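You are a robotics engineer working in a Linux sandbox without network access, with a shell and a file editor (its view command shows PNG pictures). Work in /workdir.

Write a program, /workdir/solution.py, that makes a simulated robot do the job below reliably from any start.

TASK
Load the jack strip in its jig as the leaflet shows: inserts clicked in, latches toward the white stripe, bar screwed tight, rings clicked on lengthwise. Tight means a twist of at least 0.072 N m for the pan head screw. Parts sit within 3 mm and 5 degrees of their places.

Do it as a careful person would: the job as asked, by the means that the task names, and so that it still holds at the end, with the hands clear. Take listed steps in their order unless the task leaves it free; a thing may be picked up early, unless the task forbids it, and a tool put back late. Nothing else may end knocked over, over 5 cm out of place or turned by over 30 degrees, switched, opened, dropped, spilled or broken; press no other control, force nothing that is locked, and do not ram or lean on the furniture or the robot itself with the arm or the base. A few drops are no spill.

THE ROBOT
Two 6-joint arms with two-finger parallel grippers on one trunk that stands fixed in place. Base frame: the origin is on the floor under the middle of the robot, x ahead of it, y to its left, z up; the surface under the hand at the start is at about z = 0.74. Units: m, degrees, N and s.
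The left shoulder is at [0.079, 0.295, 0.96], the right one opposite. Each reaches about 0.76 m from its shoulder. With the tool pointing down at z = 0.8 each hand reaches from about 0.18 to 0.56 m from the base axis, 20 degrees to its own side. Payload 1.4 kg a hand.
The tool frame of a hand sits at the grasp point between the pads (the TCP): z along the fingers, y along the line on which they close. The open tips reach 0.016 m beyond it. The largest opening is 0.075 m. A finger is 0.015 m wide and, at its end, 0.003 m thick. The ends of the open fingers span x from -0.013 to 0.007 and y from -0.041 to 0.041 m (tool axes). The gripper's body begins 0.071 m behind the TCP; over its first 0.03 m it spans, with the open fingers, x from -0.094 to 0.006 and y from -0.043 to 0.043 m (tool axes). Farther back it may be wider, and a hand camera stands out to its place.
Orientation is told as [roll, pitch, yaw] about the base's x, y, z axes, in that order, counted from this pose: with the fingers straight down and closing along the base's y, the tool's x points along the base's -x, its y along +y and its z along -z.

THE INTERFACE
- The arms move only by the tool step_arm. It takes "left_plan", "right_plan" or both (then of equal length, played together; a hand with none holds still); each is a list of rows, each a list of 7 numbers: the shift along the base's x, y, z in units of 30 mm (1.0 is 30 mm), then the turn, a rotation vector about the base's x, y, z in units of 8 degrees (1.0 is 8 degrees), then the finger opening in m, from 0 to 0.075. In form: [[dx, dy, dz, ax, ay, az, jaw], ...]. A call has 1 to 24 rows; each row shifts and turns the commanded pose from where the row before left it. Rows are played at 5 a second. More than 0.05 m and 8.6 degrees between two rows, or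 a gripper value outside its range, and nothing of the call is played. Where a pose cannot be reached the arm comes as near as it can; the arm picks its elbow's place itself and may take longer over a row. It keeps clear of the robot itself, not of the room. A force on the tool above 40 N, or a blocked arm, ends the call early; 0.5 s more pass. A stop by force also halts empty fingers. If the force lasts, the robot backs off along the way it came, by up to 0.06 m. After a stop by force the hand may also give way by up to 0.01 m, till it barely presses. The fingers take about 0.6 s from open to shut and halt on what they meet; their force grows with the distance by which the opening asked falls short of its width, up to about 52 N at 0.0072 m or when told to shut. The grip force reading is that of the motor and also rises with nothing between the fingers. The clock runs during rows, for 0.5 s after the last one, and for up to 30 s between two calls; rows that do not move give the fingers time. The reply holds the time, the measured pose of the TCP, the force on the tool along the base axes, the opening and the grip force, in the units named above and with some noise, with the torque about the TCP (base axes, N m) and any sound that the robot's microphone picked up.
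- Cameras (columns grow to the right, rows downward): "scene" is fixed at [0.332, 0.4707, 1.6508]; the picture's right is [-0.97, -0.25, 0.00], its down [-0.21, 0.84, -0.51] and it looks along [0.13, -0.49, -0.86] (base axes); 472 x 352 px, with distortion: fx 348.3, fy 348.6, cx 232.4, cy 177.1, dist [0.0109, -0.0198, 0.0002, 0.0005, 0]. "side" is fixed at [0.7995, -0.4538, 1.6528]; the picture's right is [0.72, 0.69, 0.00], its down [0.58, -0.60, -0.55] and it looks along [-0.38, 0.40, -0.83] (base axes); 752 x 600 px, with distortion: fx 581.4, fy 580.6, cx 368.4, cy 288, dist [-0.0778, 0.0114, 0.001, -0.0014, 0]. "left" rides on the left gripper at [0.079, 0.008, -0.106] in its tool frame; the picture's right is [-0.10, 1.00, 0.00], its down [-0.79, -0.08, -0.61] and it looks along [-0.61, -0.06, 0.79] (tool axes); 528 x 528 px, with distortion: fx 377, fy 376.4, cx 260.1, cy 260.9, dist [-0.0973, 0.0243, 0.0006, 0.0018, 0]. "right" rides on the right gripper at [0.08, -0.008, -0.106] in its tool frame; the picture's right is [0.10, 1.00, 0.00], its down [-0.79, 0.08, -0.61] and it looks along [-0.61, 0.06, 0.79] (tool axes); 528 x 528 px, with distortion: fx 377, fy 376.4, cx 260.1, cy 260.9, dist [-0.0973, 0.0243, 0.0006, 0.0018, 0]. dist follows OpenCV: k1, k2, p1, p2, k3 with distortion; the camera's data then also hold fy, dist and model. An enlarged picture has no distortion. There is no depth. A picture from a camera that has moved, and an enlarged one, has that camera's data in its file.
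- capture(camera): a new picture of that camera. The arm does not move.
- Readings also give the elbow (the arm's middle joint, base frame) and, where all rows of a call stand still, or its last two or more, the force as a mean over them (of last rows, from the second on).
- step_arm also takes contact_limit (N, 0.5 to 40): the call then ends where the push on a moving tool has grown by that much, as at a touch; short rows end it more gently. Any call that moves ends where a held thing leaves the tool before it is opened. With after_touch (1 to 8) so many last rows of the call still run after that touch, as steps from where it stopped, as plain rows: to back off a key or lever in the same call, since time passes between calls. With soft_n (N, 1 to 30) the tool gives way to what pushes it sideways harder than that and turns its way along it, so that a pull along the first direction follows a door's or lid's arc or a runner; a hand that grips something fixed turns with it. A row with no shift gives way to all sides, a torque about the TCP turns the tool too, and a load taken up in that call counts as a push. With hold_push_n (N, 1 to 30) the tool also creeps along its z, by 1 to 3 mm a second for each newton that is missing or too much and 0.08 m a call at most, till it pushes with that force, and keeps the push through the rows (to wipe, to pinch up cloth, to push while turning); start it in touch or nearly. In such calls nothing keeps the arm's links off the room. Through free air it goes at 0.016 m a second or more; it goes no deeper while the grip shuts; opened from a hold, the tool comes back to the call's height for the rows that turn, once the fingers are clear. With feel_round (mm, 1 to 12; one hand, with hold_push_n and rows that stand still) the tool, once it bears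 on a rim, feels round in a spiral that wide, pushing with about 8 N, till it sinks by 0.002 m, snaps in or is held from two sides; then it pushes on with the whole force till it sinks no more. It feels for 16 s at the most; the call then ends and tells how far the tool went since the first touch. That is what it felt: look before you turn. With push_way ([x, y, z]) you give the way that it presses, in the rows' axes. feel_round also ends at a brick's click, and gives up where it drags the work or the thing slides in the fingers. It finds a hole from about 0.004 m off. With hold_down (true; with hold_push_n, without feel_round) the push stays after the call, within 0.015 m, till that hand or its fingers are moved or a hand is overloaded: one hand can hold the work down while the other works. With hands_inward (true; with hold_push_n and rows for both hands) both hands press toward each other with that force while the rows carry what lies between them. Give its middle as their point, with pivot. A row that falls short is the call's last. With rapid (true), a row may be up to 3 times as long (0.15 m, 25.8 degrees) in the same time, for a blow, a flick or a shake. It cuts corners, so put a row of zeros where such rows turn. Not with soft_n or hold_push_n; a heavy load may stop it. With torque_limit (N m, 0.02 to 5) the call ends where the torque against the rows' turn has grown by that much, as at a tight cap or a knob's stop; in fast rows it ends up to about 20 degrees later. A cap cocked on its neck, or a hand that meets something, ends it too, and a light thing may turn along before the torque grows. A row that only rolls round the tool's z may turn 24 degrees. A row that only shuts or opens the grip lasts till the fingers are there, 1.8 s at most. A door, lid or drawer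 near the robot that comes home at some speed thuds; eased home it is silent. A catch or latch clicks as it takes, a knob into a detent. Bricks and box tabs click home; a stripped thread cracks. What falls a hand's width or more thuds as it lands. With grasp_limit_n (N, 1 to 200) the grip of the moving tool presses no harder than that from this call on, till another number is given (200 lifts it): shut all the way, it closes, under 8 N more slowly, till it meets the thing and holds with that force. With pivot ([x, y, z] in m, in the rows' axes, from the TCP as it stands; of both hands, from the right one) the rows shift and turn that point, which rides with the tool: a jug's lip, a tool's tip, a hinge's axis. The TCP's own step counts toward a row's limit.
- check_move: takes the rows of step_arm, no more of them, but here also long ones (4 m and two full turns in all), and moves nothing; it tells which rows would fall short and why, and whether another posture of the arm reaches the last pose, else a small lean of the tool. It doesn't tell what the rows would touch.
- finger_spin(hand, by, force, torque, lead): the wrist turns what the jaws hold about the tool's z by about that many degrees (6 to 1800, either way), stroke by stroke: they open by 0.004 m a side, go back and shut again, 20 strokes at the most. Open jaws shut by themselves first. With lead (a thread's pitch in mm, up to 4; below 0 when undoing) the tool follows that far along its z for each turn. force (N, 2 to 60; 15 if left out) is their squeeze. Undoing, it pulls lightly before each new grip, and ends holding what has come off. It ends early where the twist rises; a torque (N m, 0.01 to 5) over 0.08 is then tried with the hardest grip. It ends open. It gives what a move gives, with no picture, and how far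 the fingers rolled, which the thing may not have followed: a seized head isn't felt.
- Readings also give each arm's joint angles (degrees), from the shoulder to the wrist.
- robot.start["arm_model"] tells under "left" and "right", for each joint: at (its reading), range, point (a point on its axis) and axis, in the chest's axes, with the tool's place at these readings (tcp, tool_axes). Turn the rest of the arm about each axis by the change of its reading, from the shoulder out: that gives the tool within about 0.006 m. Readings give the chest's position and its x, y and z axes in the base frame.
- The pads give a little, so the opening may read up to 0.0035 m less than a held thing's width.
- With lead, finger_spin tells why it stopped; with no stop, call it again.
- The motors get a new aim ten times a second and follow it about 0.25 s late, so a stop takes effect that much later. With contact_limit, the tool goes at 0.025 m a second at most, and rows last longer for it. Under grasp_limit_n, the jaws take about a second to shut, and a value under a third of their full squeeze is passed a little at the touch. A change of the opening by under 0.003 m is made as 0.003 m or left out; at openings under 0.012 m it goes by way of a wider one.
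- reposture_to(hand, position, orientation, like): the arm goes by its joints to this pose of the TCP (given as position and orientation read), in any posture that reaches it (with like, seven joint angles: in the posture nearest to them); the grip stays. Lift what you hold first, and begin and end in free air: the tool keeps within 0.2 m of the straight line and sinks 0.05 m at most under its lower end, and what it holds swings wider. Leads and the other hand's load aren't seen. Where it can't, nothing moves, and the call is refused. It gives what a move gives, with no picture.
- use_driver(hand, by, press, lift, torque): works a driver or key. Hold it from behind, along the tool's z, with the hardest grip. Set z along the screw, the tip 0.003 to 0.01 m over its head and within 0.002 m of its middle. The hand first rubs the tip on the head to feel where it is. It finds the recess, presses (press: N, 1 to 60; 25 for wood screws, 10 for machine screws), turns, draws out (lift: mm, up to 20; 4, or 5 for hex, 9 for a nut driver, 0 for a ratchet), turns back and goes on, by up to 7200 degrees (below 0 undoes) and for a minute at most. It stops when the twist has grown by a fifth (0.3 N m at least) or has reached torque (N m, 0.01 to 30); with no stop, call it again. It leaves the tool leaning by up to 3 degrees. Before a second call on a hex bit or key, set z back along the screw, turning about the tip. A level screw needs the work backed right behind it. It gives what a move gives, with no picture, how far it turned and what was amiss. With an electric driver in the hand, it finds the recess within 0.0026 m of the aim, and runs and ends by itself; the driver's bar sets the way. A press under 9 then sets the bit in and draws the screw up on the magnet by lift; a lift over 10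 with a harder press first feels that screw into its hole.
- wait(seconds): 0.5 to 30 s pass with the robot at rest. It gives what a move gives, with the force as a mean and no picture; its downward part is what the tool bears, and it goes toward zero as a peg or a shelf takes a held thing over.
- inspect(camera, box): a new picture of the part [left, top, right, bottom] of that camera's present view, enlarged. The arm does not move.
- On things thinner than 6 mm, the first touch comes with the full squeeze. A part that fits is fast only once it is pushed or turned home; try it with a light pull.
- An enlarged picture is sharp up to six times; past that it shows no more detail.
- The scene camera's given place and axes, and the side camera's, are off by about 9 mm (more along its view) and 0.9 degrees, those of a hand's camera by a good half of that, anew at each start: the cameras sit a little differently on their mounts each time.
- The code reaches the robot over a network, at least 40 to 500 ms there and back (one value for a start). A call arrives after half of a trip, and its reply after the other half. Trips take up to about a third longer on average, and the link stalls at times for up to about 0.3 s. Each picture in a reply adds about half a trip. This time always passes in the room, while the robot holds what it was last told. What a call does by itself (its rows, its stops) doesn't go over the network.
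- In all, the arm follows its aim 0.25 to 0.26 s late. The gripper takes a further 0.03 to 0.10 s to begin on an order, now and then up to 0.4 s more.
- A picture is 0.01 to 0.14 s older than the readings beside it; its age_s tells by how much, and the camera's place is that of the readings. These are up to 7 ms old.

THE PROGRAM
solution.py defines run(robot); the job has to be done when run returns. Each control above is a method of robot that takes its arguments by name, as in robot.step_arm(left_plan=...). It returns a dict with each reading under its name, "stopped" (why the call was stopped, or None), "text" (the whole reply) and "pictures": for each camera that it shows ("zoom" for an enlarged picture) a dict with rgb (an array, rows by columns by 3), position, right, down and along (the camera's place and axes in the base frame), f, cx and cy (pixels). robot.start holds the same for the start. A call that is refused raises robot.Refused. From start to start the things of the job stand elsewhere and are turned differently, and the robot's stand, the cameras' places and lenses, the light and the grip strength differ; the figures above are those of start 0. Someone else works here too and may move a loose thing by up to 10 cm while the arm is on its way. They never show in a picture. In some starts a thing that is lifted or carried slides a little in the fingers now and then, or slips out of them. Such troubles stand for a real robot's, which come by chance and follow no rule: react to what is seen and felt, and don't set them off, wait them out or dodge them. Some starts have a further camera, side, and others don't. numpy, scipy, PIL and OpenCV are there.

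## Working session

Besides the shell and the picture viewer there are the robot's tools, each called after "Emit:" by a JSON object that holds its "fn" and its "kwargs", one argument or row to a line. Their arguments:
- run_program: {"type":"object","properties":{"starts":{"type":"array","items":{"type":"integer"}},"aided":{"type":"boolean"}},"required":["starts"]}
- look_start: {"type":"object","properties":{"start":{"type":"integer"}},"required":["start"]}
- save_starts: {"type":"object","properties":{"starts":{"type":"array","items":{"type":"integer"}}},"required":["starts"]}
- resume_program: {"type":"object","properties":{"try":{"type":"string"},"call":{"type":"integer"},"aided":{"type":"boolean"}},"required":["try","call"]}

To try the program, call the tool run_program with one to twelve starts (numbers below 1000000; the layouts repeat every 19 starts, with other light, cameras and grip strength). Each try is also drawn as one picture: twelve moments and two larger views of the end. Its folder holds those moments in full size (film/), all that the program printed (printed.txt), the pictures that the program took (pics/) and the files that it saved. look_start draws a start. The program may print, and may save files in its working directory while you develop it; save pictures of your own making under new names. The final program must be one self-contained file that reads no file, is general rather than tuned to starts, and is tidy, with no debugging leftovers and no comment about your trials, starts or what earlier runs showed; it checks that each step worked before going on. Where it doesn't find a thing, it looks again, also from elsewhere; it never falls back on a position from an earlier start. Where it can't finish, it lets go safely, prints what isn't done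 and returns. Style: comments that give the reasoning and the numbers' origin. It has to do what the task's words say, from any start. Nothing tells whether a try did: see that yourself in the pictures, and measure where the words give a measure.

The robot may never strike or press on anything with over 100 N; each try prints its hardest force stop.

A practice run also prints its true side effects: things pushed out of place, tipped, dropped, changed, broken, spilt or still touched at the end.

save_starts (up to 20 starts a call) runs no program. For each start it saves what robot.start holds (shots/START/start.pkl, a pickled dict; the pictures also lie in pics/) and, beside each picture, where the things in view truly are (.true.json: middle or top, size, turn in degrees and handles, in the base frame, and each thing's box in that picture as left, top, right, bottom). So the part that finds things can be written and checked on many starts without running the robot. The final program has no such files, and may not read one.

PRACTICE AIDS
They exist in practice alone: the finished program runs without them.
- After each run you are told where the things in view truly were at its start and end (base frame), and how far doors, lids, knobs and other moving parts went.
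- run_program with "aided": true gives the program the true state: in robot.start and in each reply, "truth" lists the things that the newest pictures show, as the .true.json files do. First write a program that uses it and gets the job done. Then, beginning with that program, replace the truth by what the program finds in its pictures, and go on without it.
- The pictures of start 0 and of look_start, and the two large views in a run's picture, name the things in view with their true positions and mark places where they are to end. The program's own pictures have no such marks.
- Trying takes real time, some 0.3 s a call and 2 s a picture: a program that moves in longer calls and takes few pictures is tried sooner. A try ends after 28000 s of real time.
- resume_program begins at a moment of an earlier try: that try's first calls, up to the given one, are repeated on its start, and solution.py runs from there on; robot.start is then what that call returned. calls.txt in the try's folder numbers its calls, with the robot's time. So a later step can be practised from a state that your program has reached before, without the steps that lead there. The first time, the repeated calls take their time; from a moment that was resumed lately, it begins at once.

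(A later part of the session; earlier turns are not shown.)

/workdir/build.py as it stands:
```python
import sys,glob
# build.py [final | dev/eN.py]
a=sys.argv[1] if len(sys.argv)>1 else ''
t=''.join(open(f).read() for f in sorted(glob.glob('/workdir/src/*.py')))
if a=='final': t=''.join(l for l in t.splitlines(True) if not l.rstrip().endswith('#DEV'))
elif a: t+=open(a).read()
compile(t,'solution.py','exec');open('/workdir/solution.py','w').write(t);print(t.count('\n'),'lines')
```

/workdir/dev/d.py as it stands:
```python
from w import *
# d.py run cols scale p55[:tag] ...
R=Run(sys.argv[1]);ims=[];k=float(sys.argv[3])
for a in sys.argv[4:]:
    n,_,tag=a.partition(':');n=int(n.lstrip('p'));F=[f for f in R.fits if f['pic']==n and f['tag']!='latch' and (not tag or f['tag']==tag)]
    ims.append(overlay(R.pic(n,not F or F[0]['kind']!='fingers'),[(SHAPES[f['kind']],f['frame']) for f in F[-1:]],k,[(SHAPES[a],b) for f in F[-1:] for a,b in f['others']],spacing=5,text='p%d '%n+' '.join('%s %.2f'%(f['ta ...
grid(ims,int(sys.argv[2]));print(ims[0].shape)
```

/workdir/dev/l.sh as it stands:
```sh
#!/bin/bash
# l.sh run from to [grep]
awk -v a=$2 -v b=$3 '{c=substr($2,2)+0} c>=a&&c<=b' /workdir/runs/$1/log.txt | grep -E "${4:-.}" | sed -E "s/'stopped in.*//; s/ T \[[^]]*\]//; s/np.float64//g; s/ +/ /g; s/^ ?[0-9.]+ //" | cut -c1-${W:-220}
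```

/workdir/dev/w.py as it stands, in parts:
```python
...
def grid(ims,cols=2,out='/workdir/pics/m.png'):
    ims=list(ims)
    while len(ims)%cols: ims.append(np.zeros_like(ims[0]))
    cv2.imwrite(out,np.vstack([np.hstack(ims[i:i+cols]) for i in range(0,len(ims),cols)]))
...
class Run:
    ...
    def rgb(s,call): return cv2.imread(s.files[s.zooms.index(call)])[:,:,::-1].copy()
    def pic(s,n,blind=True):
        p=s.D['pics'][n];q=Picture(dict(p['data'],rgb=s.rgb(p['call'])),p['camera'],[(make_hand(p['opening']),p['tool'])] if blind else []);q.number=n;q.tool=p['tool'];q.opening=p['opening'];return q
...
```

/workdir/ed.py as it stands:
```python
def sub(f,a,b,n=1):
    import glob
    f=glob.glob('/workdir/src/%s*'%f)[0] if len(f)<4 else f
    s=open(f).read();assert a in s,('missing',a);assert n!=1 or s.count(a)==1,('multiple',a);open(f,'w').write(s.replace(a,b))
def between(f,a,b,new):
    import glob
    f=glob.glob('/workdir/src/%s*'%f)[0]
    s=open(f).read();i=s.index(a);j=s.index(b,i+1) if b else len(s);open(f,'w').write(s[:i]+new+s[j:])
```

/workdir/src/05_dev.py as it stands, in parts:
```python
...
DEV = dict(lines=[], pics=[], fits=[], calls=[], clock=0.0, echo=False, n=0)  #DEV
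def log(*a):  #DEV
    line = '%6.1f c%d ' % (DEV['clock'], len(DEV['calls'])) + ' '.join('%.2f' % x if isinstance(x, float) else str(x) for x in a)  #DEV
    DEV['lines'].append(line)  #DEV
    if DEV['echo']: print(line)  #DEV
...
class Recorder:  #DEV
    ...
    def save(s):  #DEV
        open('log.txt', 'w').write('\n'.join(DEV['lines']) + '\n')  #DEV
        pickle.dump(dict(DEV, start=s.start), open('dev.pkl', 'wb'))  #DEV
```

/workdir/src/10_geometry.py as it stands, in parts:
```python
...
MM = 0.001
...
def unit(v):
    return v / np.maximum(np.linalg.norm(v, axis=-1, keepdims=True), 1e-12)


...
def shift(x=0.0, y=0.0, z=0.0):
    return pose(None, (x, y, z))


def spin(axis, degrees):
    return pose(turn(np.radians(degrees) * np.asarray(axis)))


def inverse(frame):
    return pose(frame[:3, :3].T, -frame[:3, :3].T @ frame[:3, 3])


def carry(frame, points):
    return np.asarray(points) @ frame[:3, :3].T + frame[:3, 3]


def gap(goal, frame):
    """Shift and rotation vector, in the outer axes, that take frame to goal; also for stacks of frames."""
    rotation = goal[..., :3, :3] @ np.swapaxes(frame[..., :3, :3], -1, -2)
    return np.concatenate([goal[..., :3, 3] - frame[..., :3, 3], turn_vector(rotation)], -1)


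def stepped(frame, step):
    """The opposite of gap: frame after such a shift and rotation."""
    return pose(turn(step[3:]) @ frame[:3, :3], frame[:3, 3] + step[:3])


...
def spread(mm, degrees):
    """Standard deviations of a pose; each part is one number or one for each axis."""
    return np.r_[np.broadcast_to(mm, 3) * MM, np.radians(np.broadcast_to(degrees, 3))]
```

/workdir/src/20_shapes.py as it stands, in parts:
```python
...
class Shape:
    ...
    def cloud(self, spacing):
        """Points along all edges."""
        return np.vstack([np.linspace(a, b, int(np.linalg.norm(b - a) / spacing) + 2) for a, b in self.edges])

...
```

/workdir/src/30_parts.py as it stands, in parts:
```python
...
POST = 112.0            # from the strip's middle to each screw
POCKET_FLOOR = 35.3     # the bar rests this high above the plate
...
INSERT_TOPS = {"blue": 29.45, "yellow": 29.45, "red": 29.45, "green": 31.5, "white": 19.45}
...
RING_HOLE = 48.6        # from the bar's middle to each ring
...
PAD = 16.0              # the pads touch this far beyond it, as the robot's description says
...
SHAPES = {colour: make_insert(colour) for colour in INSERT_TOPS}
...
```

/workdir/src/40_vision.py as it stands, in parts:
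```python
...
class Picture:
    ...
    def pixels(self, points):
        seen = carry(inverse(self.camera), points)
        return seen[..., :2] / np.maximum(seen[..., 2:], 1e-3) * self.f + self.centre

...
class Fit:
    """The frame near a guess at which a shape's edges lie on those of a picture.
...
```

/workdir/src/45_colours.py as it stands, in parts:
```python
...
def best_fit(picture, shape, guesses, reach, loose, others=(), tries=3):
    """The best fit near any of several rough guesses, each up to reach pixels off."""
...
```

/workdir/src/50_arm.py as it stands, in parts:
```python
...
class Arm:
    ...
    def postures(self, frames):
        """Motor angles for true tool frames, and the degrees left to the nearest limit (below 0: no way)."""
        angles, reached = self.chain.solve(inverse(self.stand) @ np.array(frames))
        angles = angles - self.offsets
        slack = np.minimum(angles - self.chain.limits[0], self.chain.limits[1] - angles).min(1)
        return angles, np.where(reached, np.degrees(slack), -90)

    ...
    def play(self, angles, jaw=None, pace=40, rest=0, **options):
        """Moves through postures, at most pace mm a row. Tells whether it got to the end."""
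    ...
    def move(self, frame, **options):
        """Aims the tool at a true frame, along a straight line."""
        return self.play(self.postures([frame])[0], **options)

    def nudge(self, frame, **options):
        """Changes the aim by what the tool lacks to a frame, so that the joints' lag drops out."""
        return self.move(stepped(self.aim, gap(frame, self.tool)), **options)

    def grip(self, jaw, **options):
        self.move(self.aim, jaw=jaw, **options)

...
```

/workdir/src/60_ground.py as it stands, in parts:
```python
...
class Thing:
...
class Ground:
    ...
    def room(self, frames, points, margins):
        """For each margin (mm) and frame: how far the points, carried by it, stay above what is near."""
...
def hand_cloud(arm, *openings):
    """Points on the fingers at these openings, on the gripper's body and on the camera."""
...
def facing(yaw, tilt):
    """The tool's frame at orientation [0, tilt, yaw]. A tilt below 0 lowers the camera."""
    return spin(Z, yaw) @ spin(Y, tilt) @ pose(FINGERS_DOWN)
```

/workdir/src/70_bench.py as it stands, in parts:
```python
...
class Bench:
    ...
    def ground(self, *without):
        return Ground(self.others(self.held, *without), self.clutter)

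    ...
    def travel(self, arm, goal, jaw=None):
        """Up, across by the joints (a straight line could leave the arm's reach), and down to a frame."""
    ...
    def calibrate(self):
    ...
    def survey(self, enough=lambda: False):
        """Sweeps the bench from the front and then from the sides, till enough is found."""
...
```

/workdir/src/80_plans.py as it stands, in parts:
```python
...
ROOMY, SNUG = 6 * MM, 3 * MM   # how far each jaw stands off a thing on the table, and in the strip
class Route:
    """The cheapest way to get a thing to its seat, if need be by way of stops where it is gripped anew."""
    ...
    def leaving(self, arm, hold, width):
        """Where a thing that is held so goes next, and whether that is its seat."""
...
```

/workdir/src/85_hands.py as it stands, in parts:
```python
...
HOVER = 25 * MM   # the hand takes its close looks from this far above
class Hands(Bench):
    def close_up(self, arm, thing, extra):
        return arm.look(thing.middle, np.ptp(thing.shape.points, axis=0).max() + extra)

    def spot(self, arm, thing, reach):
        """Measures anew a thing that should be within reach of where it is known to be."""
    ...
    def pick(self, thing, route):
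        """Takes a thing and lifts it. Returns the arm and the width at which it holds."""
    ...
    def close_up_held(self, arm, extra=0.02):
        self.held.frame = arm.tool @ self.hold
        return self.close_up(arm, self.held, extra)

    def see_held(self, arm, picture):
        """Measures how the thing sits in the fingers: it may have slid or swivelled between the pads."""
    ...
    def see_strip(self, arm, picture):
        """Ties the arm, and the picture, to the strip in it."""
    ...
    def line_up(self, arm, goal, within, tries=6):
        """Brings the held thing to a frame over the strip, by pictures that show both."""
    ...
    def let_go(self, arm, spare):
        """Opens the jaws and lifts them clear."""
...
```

```bash
cd /workdir && python3 - <<'EOF'
from ed import *
between('50','    def nudge(self','    def grip(self','''    def correct(self, frame, **options):
        """Changes the aim by what the tool lacks to a frame. Joints that stick and slip overshoot
        small steps by about as much again, so the first 2 mm and 0.6 degrees count half."""
        miss = gap(frame, self.tool)
        return self.move(stepped(self.aim, miss - np.clip(miss, -spread(2, 0.6), spread(2, 0.6)) / 2), **options)

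    def rise(self, height, **options):
        return self.move(shift(z=height) @ self.aim, **options)

    def push(self, force, seconds=2, **options):
        """Presses straight down. The robot leaves its command where the tool has got to."""
        self.move(self.aim, rest=5 * seconds, hold_push_n=force, push_way=[0, 0, -1], **options)
        self.command = self.reading

''')
between('85','        arm.move(shift(z=12 * MM) @ tool, pace=10)','        log(\'at grip\'','''        arm.move(shift(z=10 * MM) @ tool, pace=10)
        arm.correct(tool, pace=5)
''')
between('85','    def line_up','    def let_go','''    def line_up(self, arm, goal, within, in_view):
        """Brings the held thing to a frame over the strip, by pictures that show both."""
        for _ in range(5):
            picture = self.close_up_held(arm, 0.06)
            self.see_strip(arm, picture)
            if in_view:
                self.see_held(arm, picture)
            miss = gap(goal, arm.tool @ self.hold)
            log('line_up miss', miss * U)  #DEV
            if (abs(miss) < within).all():
                return True
            arm.correct(goal @ inverse(self.hold), pace=8)
        return False

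    def offer(self, arm, target, depth):
        """Holds the thing just over a place on the strip that it enters depth deep."""
        points = np.vstack([hand_cloud(arm, arm.opening), carry(self.hold, self.held.shape.cloud(3 * MM))])
        # The first look is from where even an error of 7 mm would touch nothing.
        high = max(6 * MM - self.ground().room([target @ inverse(self.hold)], points, [7])[0, 0], depth + 10 * MM)
        self.travel(arm, shift(z=high) @ target @ inverse(self.hold))
        self.line_up(arm, shift(z=high) @ target, spread((1.2, 1.2, 3), 0.8), True)
        arm.rise(depth + 4 * MM - high, pace=5)
        self.line_up(arm, shift(z=depth + 4 * MM) @ target, spread((0.8, 0.8, 2), 0.8), self.held.kind not in INSERT_TOPS)

    def height_over(self, arm, target):
        self.see_strip(arm, self.close_up_held(arm, 0.06))
        log('over', gap(arm.tool @ self.hold, target) * U)  #DEV
        return gap(arm.tool @ self.hold, target)[2]

    def set_down(self, arm, target):
        tool = target @ inverse(self.hold)
        self.travel(arm, shift(z=15 * MM) @ tool)
        arm.correct(shift(z=5 * MM) @ tool, pace=10)
        arm.correct(shift(z=-4 * MM) @ tool, pace=3)   # the soft arm presses with about 1.4 N for each millimetre
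        self.let_go(arm, ROOMY)

''')
between('85','    def let_go',None,'''    def let_go(self, arm, spare):
        """Opens the jaws and lifts them clear."""
        if self.held:
            self.held.frame = arm.tool @ self.hold
        self.held = None
        tool = arm.tool
        arm.grip(arm.opening + MM + 2 * spare, rest=2)
        arm.correct(shift(z=4 * MM) @ tool, pace=4)
        arm.correct(shift(z=HOVER) @ tool, pace=8)
        arm.command = arm.reading


''')
EOF
cat > dev/e9.py <<'EOF'
def run(robot):
    robot=Recorder(robot)
    try:
        b=Hands(robot);b.calibrate();b.survey();print(len(b.things),len(DEV['calls']))
        def get(kind,seat,depth):
            t=max((t for t in b.things if t.kind==kind and not t.done),key=lambda t:t.frame[1,3]);t.done=True
            R=Route(b.arms,b.ground(t),kind,seat,[]);a,w=b.pick(t,R);T,fin=R.leaving(a,b.hold,w);b.offer(a,T,depth*MM);return t,a,T
        def end(t,a,T):
            p=b.close_up(a,t,.06);b.see_strip(a,p);b.spot(a,t,4*MM);print(t.kind,'end',(gap(t.frame,T)*U).round(1))
        t,a,T=get('bar',shift(z=POCKET_FLOOR*MM),4);a.rise(-12*MM,pace=2);print('bar',b.height_over(a,T));b.let_go(a,ROOMY);end(t,a,T)
        S=[]
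        for k in(1,-1):
            t,a,T=get('screw',shift(0,k*POST*MM,.0453),3);a.rise(-10*MM,pace=2);h=b.height_over(a,T);print('screw',h)
            if h>1.5*MM: a.push(6,feel_round=3);print(b.height_over(a,T))
            b.let_go(a,SNUG);end(t,a,T);S.append(t)
        for k in(1,-1):
            t,a,T=get('ring',shift(0,k*RING_HOLE*MM,.0463)@spin(Z,90),7);a.rise(-3*MM,pace=2);a.push(30,feel_round=3);print('ring','snap' in a.heard,b.height_over(a,T))
            if 'snap' not in a.heard: a.push(30,4);print('snap' in a.heard,b.height_over(a,T))
            b.let_go(a,ROOMY);end(t,a,T)
        a=b.arms[0];t=S[0];z=t.frame[2,3]
        def at(yaw,z): return shift(0,POST*MM,z)@facing(yaw,0)@shift(z=-PAD*MM)
        print([(y,round(a.postures([at(y,z)])[1][0])) for y in range(-120,130,20)])
        b.travel(a,at(95,z+.015),jaw=.017);b.see_strip(a,b.close_up(a,t,.07));a.correct(at(95,z+.008));a.correct(at(95,z),pace=3)
        for n in range(8):
            a.grip(0,rest=2,grasp_limit_n=25)
            a.play(a.postures([at(y,z-.002) for y in range(88,17,-7)])[0]);a.grip(.017,rest=2)
            a.play(a.postures([at(y,z) for y in range(32,96,7)])[0])
            b.see_strip(a,b.close_up(a,t,.07));b.spot(a,t,2*MM);z=t.frame[2,3];print((gap(t.frame,shift(0,POST*MM,.0383))*U).round(1))
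        a.rise(.03)
    finally: robot.save()
EOF
python3 build.py dev/e9.py
```

```text
1422 lines
```

Emit:
{"fn": "run_program", "kwargs": {
  "starts": [25,27]
}}

```text
start 25: the program crashed; ended at 237 s after 148 calls; force stops 0; side effects: none; picture: runs/011_start25/film.png
truly, at the start (base frame, m): cable support bar middle [0.559, 0.192, 0.746], turned -20.0 degrees; blue data jack middle [0.55, 0.316, 0.755], turned -82.0 degrees; yellow phone jack middle [0.584, -0.161, 0.755], turned -83.0 degrees; white coax coupler middle [0.399, 0.301, 0.757], turned -111.0 degrees; blue data jack middle [0.395, -0.273, 0.755], turned 11.0 degrees; green fiber coupler middle [0.425, -0.336, 0.756], turned -117.0 degrees; red alarm jack middle [0.45, 0.278, 0.755], turned 63.0 degrees; blue data jack middle [0.501, 0.316, 0.755], turned -121.0 degrees; white coax coupler middle [0.663, -0.201, 0.757], turned -53.0 degrees; yellow phone jack middle [0.482, -0.323, 0.755], turned -1.0 degrees; green fiber coupler middle [0.519, -0.217, 0.756], turned -127.0 degrees; pan head screw middle [0.6, 0.36, 0.757], turned -90.0 degrees; orange cable ring middle [0.6, -0.245, 0.762], turned 0.0 degrees; pan head screw middle [0.6, 0.31, 0.757], turned -90.0 degrees; orange cable ring middle [0.6, -0.295, 0.762], turned 0.0 degrees; cross screwdriver middle [0.489, -0.413, 0.755], turned -15.0 degrees
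truly, at the end (base frame, m): cable support bar middle [0.505, 0.0, 0.81], turned -90.0 degrees; blue data jack middle [0.55, 0.316, 0.755], turned -82.0 degrees; yellow phone jack middle [0.584, -0.161, 0.755], turned -83.0 degrees; white coax coupler middle [0.399, 0.301, 0.757], turned -111.0 degrees; blue data jack middle [0.395, -0.273, 0.755], turned 11.0 degrees; green fiber coupler middle [0.425, -0.336, 0.756], turned -117.0 degrees; red alarm jack middle [0.45, 0.278, 0.755], turned 63.0 degrees; blue data jack middle [0.501, 0.316, 0.755], turned -121.0 degrees; white coax coupler middle [0.663, -0.201, 0.757], turned -53.0 degrees; yellow phone jack middle [0.482, -0.323, 0.755], turned -1.0 degrees; green fiber coupler middle [0.519, -0.217, 0.756], turned -127.0 degrees; pan head screw middle [0.505, 0.112, 0.809], turned -135.0 degrees; orange cable ring middle [0.6, -0.245, 0.762], turned 0.0 degrees; pan head screw middle [0.691, 0.343, 0.744], turned 57.0 degrees; orange cable ring middle [0.6, -0.295, 0.762], turned 0.0 degrees; jack strip middle [0.505, 0.0, 0.784], turned -90.0 degrees
18 78
bar -0.0002753144921836814
bar end [-0.2 -0.3 -1.5 -0.5  0.6 -0. ]
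screw -0.0032568147808766726
screw end [-0.3 -1.1  0.6  0.3  0.5  1.6]
Traceback (most recent call last):
  File "solution.py", line 1405, in run
    t,a,T=get('screw',shift(0,k*POST*MM,.0453),3);a.rise(-10*MM,pace=2);h=b.height_over(a,T);print('screw',h)
          ~~~^^^^^^^^^^^^^^^^^^^^^^^^^^^^^^^^^^^^
  File "solution.py", line 1399, in get
    R=Route(b.arms,b.ground(t),kind,seat,[]);a,w=b.pick(t,R);T,fin=R.leaving(a,b.hold,w);b.offer(a,T,depth*MM);return t,a,T
                                                 ~~~~~~^^^^^
  File "solution.py", line 1307, in pick
    raise Trouble("the grip missed it")
<run_path>.Trouble: the grip missed it

start 27: the program crashed; ended at 223 s after 119 calls; force stops 0; side effects: none; picture: runs/011_start27/film.png
truly, at the start (base frame, m): cable support bar middle [0.528, 0.209, 0.746], turned -7.0 degrees; blue data jack middle [0.366, 0.177, 0.755], turned -77.0 degrees; yellow phone jack middle [0.597, -0.125, 0.755], turned -57.0 degrees; white coax coupler middle [0.533, 0.35, 0.757], turned -103.0 degrees; blue data jack middle [0.355, -0.296, 0.755], turned 16.0 degrees; green fiber coupler middle [0.441, -0.35, 0.756], turned -95.0 degrees; red alarm jack middle [0.548, 0.313, 0.755], turned 88.0 degrees; blue data jack middle [0.358, 0.279, 0.755], turned -91.0 degrees; white coax coupler middle [0.41, -0.109, 0.757], turned -56.0 degrees; yellow phone jack middle [0.509, -0.242, 0.755], turned 4.0 degrees; green fiber coupler middle [0.548, -0.247, 0.756], turned -76.0 degrees; pan head screw middle [0.6, 0.36, 0.757], turned -90.0 degrees; orange cable ring middle [0.6, -0.245, 0.762], turned 0.0 degrees; pan head screw middle [0.6, 0.31, 0.757], turned -90.0 degrees; orange cable ring middle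 [0.6, -0.295, 0.762], turned 0.0 degrees; cross screwdriver middle [0.675, -0.417, 0.755], turned 8.0 degrees
truly, at the end (base frame, m): cable support bar middle [0.506, -0.02, 0.795], turned -91.0 degrees; blue data jack middle [0.366, 0.177, 0.755], turned -77.0 degrees; yellow phone jack middle [0.597, -0.125, 0.755], turned -57.0 degrees; white coax coupler middle [0.533, 0.35, 0.757], turned -103.0 degrees; blue data jack middle [0.355, -0.296, 0.755], turned 16.0 degrees; green fiber coupler middle [0.441, -0.35, 0.756], turned -95.0 degrees; red alarm jack middle [0.548, 0.313, 0.755], turned 88.0 degrees; blue data jack middle [0.358, 0.279, 0.755], turned -91.0 degrees; white coax coupler middle [0.41, -0.109, 0.757], turned -56.0 degrees; yellow phone jack middle [0.509, -0.242, 0.755], turned 4.0 degrees; green fiber coupler middle [0.548, -0.247, 0.756], turned -76.0 degrees; pan head screw middle [0.6, 0.36, 0.757], turned -90.0 degrees; orange cable ring middle [0.6, -0.245, 0.762], turned 0.0 degrees; pan head screw middle [0.6, 0.31, 0.757], turned -90.0 degrees; orange cable ring middle [0.6, -0.295, 0.762], turned 0.0 degrees; jack strip middle [0.505, 0.0, 0.784], turned -90.0 degrees
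18 85
bar 0.0018014629278261945
bar end [ 1.  -6.5 -6.8 -0.8 -0.2 -0.5]
Traceback (most recent call last):
  File "solution.py", line 1405, in run
    t,a,T=get('screw',shift(0,k*POST*MM,.0453),3);a.rise(-10*MM,pace=2);h=b.height_over(a,T);print('screw',h)
          ~~~^^^^^^^^^^^^^^^^^^^^^^^^^^^^^^^^^^^^
  File "solution.py", line 1399, in get
    R=Route(b.arms,b.ground(t),kind,seat,[]);a,w=b.pick(t,R);T,fin=R.leaving(a,b.hold,w);b.offer(a,T,depth*MM);return t,a,T
                                                 ~~~~~~^^^^^
  File "solution.py", line 1295, in pick
    raise Trouble("it is no longer where it was seen")
<run_path>.Trouble: it is no longer where it was seen
```

```bash
cd /workdir/dev && W=150 ./l.sh 011_start25 78 150 'take|fit (spot|held)|miss|over|grip|heard|stop' ; echo; W=150 ./l.sh 011_start27 85 150 'take|fit (spot|held)|miss|over|grip|heard|stop'; ./l.sh 011_start25 140 150 mv
```

```text
c78 take bar 5.20 left 16.10 [ 0. -20. -20.]
c80 fit spot p41 bar [ 54. 190.2 -32.5 -0.2 -0.5 -109.9] 0.69 [ 3.9 -4.95 -2.26 -0.57 -0.33 0.05]
c82 at grip [-1.1 0.06 1.07 0.22 0.18 -0.05]
c85 fit held p42 bar [ 52.5 191.4 -10.3 -0.2 -1. -109.8] 0.56 [-1.01 -0.56 1.04 0.64 -0.53 -0.3 ]
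c87 fit held p43 bar [ -0.9 2.8 52.1 -0.1 1.5 -179.6] 0.61 [ 0.64 0.32 -1.33 -0.04 0.39 0.23]
c87 line_up miss [ 0.9 -2.85 -2.78 -0.95 -0.03 -0.44]
c89 fit held p44 bar [ -2.6 3.6 47. -0.4 0.9 -179.9] 0.64 [ 0.2 0.02 -0.43 0.02 0.08 0.03]
c89 line_up miss [ 2.64 -3.62 2.31 -0.57 -0.27 -0.09]
c91 fit held p45 bar [ 0.9 1.3 51.7 0.4 -0.1 -179.9] 0.67 [-0.09 0.02 -0.09 0.09 -0.2 -0.14]
c91 line_up miss [-0.93 -1.32 -2.41 0.05 0.24 -0.15]
c93 fit held p46 bar [ 1.4 0.8 50.5 0.4 0.1 -179.9] 0.69 [ 0.05 -0.04 0.19 -0. 0.15 0.04]
c93 line_up miss [-1.44 -0.85 -1.19 -0.07 0.25 -0.1 ]
c95 fit held p47 bar [ 1.2 0.1 49.8 0. 0. 180. ] 0.67 [-0.04 -0.01 0.08 -0. -0.02 -0. ]
c95 line_up miss [-1.18 -0.07 -0.51 0.01 -0.02 0.05]
c97 fit held p48 bar [ -1.3 1.6 42.2 0.5 -0.7 179.7] 0.67 [ 0.24 -0.03 -0.54 -0.09 0.14 0.14]
c97 line_up miss [ 1.27 -1.57 1.07 -0.44 -0.29 0.27]
c99 fit held p49 bar [ 1.3 -1.4 43.6 0.2 0.9 179.9] 0.57 [-0.32 0.12 0. 0.07 -0.5 -0.23]
c99 line_up miss [-1.29 1.36 -0.33 0.59 -0.11 0.14]
c101 fit held p50 bar [ 0.1 -0.6 41.9 0.5 0. 179.8] 0.63 [ 0.2 -0.08 0.26 0. 0.43 0.09]
c101 line_up miss [-0.13 0.56 1.37 0. -0.31 0.21]
c103 over [-0.32 0.24 -0.28 0.01 0.49 -0.14]
c108 fit spot p53 bar [ -0.2 -0.3 33.8 0.9 0.8 180. ] 0.70 [ 0.16 -0.57 -1.22 -0.51 0.08 0.12]
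c108 take screw 0.16 left 9.00 [ -0. 5. 120.]
c112 fit spot p54 screw [ 93.9 360.7 -9.9 -0.3 0. 179.9] 0.50 [ 1.27 -1.55 -1.83 -0.02 0. -0.16]
c114 at grip [ 0.48 -0.41 1.33 -0.36 0.05 0.17]
c117 fit held p55 screw [ 91.5 358.7 10.1 -2.4 3.6 -179.9] 0.45 [ 2.89 -0.02 1.38 0.09 -2.99 -0.08]
c119 fit held p56 screw [ -2. 112.9 59. 0.6 1.6 135.7] 0.54 [-0.15 -0.18 0.12 -0.28 1.32 -0.07]
c119 line_up miss [ 1.99 -0.91 -0.74 0.97 -0.87 -0.72]
c121 fit held p57 screw [ -0.8 112.9 58.9 0.2 2. 135.7] 0.64 [-0.28 0.01 0.46 -0.06 0.41 -0.02]
c121 line_up miss [ 0.81 -0.87 -0.59 1.4 -0.72 -0.66]
c123 fit held p58 screw [ -0.8 113.2 57.4 -0.3 0.9 135.3] 0.67 [-0.26 0.06 0.43 0.35 0.25 0.01]
c123 line_up miss [ 0.82 -1.19 0.9 0.72 -0.08 -0.32]
c125 fit held p59 screw [ -0.1 112.6 53.5 -0.5 0.9 135.3] 0.75 [-0.25 -0.05 0.43 -0.17 0.09 -0.02]
c125 line_up miss [ 0.08 -0.63 -1.18 0.81 0.09 -0.27]
c127 fit held p60 screw [ 1.6 112.8 54.9 -0.6 0.4 135.1] 0.65 [-0.22 -0.04 0.37 -0.04 0. -0.02]
c127 line_up miss [-1.59 -0.8 -2.61 0.43 0.29 -0.06]
c129 fit held p61 screw [ 1.4 112.8 54. -0.4 0.5 135.1] 0.69 [-0.06 -0.07 0.12 -0.04 0.06 -0.01]
c129 line_up miss [-1.37 -0.83 -1.75 0.45 0.15 -0.05]
c131 fit held p62 screw [ 0.2 113. 52.2 -0.2 0.2 134.8] 0.76 [-0.14 0.08 0.23 0.04 0.21 0. ]
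c131 line_up miss [-0.16 -0.95 0.13 0.24 0.1 0.23]
c133 fit held p63 screw [ 0.3 112.5 51.6 0. 0.3 134.7] 0.78 [-0.04 -0.01 0.07 -0.1 0.05 -0.02]
c133 line_up miss [-0.26 -0.52 0.72 0.21 -0.12 0.26]
c135 over [ 0.3 0.46 -3.26 0.31 0.49 0.07]
c140 fit spot p66 screw [ -0.3 110.9 45.9 0.7 -0.2 136.6] 0.69 [-0.63 -1.55 3.88 0.03 -0.03 1.55]
c140 take screw 6.33 left 9.00 [ -0. -35. -1.]
c142 fit spot p67 screw [ 93. 311.6 -9.3 0.3 -0.1 -178.2] 0.50 [ 0.44 -0.95 -1.28 -0.04 -0.01 2.51]
c144 at grip [ 0.69 -1.04 -0.32 -0.38 -0.21 -0.43]

c85 take bar 2.09 left 16.10 [ -0. -25. -7.]
c87 fit spot p48 bar [ 4.8 206.9 -33.4 -0.4 -0.8 -97.2] 0.61 [-12.44 -4.97 -7.7 -0.72 -0.18 0.3 ]
c89 at grip [-1.05 0.21 1.67 0.12 0.42 -0.08]
c92 fit held p49 bar [ 6.3 207.6 -8.9 0.7 -1.6 -97.3] 0.48 [-4.48 0.33 -1.97 0.02 -1.22 0.05]
c94 fit held p50 bar [ 1.8 1.1 47.9 0.1 2.2 -179.3] 0.55 [ 0.25 0.16 2.21 -0.2 1.5 -0.2 ]
c94 line_up miss [-1.82 -1.06 1.37 -1.38 0.04 -0.67]
c96 fit held p51 bar [ -0.7 -0.4 44.7 0.3 0.2 -179.8] 0.56 [-0.48 -0.08 0.06 -0.14 0.28 0.13]
c96 line_up miss [ 0.65 0.35 4.64 -0.1 0.19 -0.21]
c98 fit held p52 bar [ -1.3 0.9 49.2 -0.4 0.6 -179.8] 0.53 [-0.22 0.17 -0.12 0.08 0.12 -0.23]
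c98 line_up miss [ 1.29 -0.93 0.08 -0.38 -0.23 -0.23]
c100 fit held p53 bar [ -0.3 0.3 50.8 0. -0.6 180. ] 0.56 [-0.17 0.02 0.1 -0.17 0.01 0.09]
c100 line_up miss [ 0.35 -0.25 -1.48 -0.41 -0. 0.01]
c102 fit held p54 bar [ -1.1 0.9 45.6 -0.7 0.9 -180. ] 0.54 [-0.02 0.03 -0.02 0.05 0.02 -0.06]
c102 line_up miss [ 1.06 -0.88 -2.33 -0.6 -0.46 -0. ]
c104 fit held p55 bar [ 0.4 -2.8 42. -0.6 1.9 179.7] 0.49 [ 0.4 -0.04 0.55 -0.21 -0.63 0.17]
c104 line_up miss [-0.45 2.78 1.26 1.22 0.35 0.3 ]
c106 fit held p56 bar [ 0.8 -0.9 43.5 -1. 0.8 179.8] 0.52 [ 0.16 0. -0. -0.1 0.01 0.06]
c106 line_up miss [-0.8 0.89 -0.16 0.52 0.63 0.18]
c108 fit held p57 bar [ 1. -0. 44.1 -0.7 0.3 179.8] 0.51 [-0.07 0.01 0.07 -0.08 0.02 0.04]
c108 line_up miss [-1.01 0.03 -0.81 0.22 0.43 0.17]
c110 fit held p58 bar [ 0.7 0.7 44.6 -0.3 0.1 180. ] 0.52 [-0.12 0.02 -0.15 0.05 0.11 -0.06]
c110 line_up miss [-0.69 -0.68 -1.3 0.08 0.19 0.03]
c112 over [ 1.49 -1.43 1.8 -0.76 -0.12 -0.06]
c117 fit spot p61 bar [ 1. -6.5 28.5 -0.3 1.3 179.5] 0.59 [-0.44 -5.04 -8.61 -0.07 -0.05 -0.39]
c117 take screw 0.15 left 9.00 [ 0. 5. -105.]
c119 fit spot p62 screw [ 97.4 357.1 -8.6 0.2 0.1 -179.7] 0.38 [ 3.03 -3.96 -0.12 0.07 -0.01 0.65]
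c141 mv l 23 [ 84.5 312.3 33.7] lag [-0. -0.4 3.3 -0.5 -0.2 0.2] F [ 0.3 -0.8 3.3] jaw 21.30 0.10 
c143 mv l 2 [ 84.6 312.4 18.2] lag [-0.3 1. 4.1 -0.3 -0.2 -0.4] F [0.6 0. 1.3] jaw 21.30 0.10 
c144 mv l 3 [ 85.6 310.3 3.8] lag [ 0.5 -0.5 2.8 -0.5 -0.3 -0.6] F [-0.5 -0.1 2.2] jaw 21.30 0.10 
c145 mv l 3 [ 84.3 309.9 3.2] lag [-0.8 -0.9 2.2 -0.7 0.1 -0.5] F [-1.3 -0.2 2.1] jaw 0.00 40.70 
c146 mv l 3 [ 85.4 310.1 3.3] lag [ 0.3 -0.8 2.3 -0.5 -0.2 -0.3] F [-0.6 1. 2.3] jaw 13.00 0.00 
c147 mv l 1 [ 84.1 309.6 3.2] lag [-0.4 -1.2 -0.7 -0.4 -0.2 -0.2] F [-2.3 0.4 -1.9] jaw 13.00 0.00 
c148 mv l 3 [ 85.6 310.4 27.3] lag [ 0.9 -0.6 -0.6 -0.3 -0.5 -0.1] F [ 2.8 0.4 -1.9] jaw 13.00 0.10 
```

```bash
cd /workdir/dev && python3 d.py 011_start27 4 .6 p48 p49 p55:held p61 && cp ../pics/m.png ../pics/a.png && python3 d.py 011_start25 4 .6 p54 p55 p66 p67 && python3 -c "
import cv2,numpy as np;cv2.imwrite('../pics/m.png',np.vstack([cv2.imread('../pics/a.png'),cv2.imread('../pics/m.png')]))"
```

```text
(317, 317, 3)
(317, 317, 3)
```

View /workdir/pics/m.png

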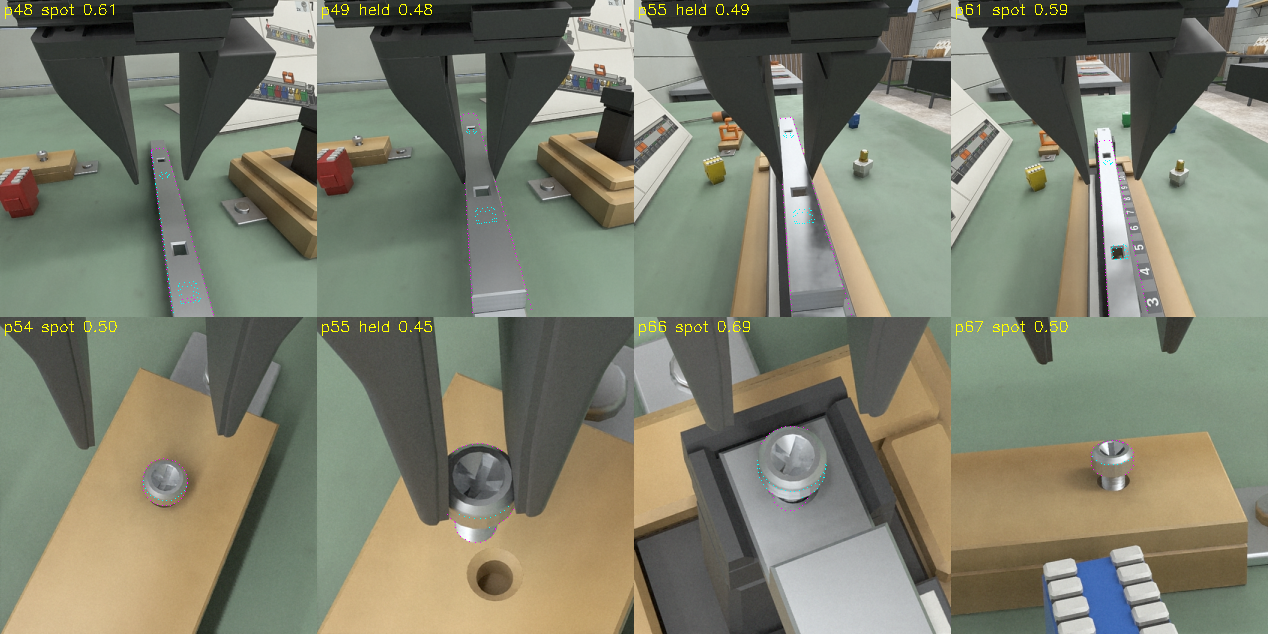

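```bash
cd /workdir/dev
cat > t1.py <<'EOF'
from w import *
for run,n in(('011_start25',54),('011_start25',55),('011_start25',63),('011_start25',66),('011_start25',67),('011_start27',62)):
    R=Run(run);f=[f for f in R.fits if f['pic']==n and f['kind']=='screw'][0];p=R.pic(n);O=[Thing(*o) for o in f['others']];w=unit(f['frame'][:3,3]-p.eye)
    if n in(63,):
        s=[g for g in R.fits if g['pic']==n and g['kind']=='strip'][0];p.camera=inverse(s['frame'])@p.camera;p.blinds=[(a,inverse(s['frame'])@b) for a,b in p.blinds]
    F=[Fit(p,SHAPES['screw'],shift(*w*d*MM)@f['frame'],spread(2,1),O,(10,6,3)) for d in range(-8,9,2)]
    print(n,f['frame'][:3,3]*1e3,' '.join('%.1f:%.2f'%((x.frame[:3,3]-f['frame'][:3,3])@w*1e3,x.score) for x in F),max(F,key=lambda x:x.score).frame[:3,3]*1e3)
    if n in(54,67,62):
        h=max((t for t in O if t.kind=='holder'),key=lambda t:t.frame[1,3]);x=best_fit(p,h.shape,[h.frame],50,spread(5,(.5,.5,2)),[t for t in O if t is not h]);print('   holder',x.score,carry(x.frame,[[0,.025,.00435],[0,-.025,.00435]]).ravel()*1e3)
R=Run('011_start25');S=Run('011_start27')
def crop(R,n,tag=None,r=110):
    f=[f for f in R.fits if f['pic']==n and f['kind']=='screw'][0];p=R.pic(n);c=p.pixels(f['frame'][:3,3]).astype(int)
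    return cv2.resize(p.rgb[c[1]-r:c[1]+r,c[0]-r:c[0]+r][::-1,::-1,::-1],(400,400),interpolation=cv2.INTER_CUBIC)
def c2(R,n,x,y,r=45): return cv2.resize(R.pic(n).rgb[::-1,::-1,::-1][y-r:y+r,x-r:x+r],(400,400),interpolation=cv2.INTER_CUBIC)
grid([crop(R,54,r=70),crop(S,62,r=70),crop(R,63,r=70),c2(S,48,300,412),c2(S,49,275,320),c2(S,55,275,320)],3)
EOF
python3 t1.py
```

```text
54 [ 93.89 360.7   -9.92] -7.6:0.29 -5.2:0.35 -2.1:0.47 -0.9:0.49 0.1:0.50 1.3:0.49 3.5:0.47 6.0:0.00 8.0:0.00 [ 93.88 360.75 -10.03]
   holder 0.7027254502042153 [ 94.   310.45  -9.4   93.96 360.45  -9.4 ]
55 [ 91.53 358.72  10.08] -4.9:0.43 -4.0:0.44 -2.5:0.46 -1.3:0.47 -0.3:0.45 0.9:0.44 2.2:0.43 3.7:0.42 5.3:0.38 [ 91.73 358.18  11.26]
63 [  0.26 112.52  51.58] -6.9:0.44 -4.2:0.66 -2.7:0.75 -1.3:0.79 0.1:0.82 1.4:0.79 2.8:0.75 4.3:0.68 8.0:0.64 [  0.25 112.55  51.51]
66 [ -0.33 110.92  45.93] -7.2:0.44 -3.1:0.49 -2.2:0.46 -1.4:0.46 -0.6:0.43 0.5:0.66 3.6:0.53 5.3:0.48 7.6:0.39 [ -0.26 111.09  45.48]
67 [ 92.99 311.62  -9.34] -7.0:0.34 -4.3:0.41 -2.5:0.48 -1.1:0.50 0.2:0.50 1.5:0.49 3.0:0.40 4.9:0.38 7.2:0.48 [ 92.03 311.71  -8.72]
   holder 0.6697163191017571 [ 92.54 312.04  -8.97  92.21 362.04  -8.75]
62 [ 97.43 357.08  -8.59] -7.4:0.22 -5.6:0.29 -2.6:0.34 -1.2:0.37 0.2:0.39 1.7:0.39 3.3:0.37 5.6:0.40 8.0:0.00 [ 96.93 354.85 -13.66]
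   holder 0.6014671544102538 [ 97.51 307.27  -7.94  97.63 357.26  -7.44]
```

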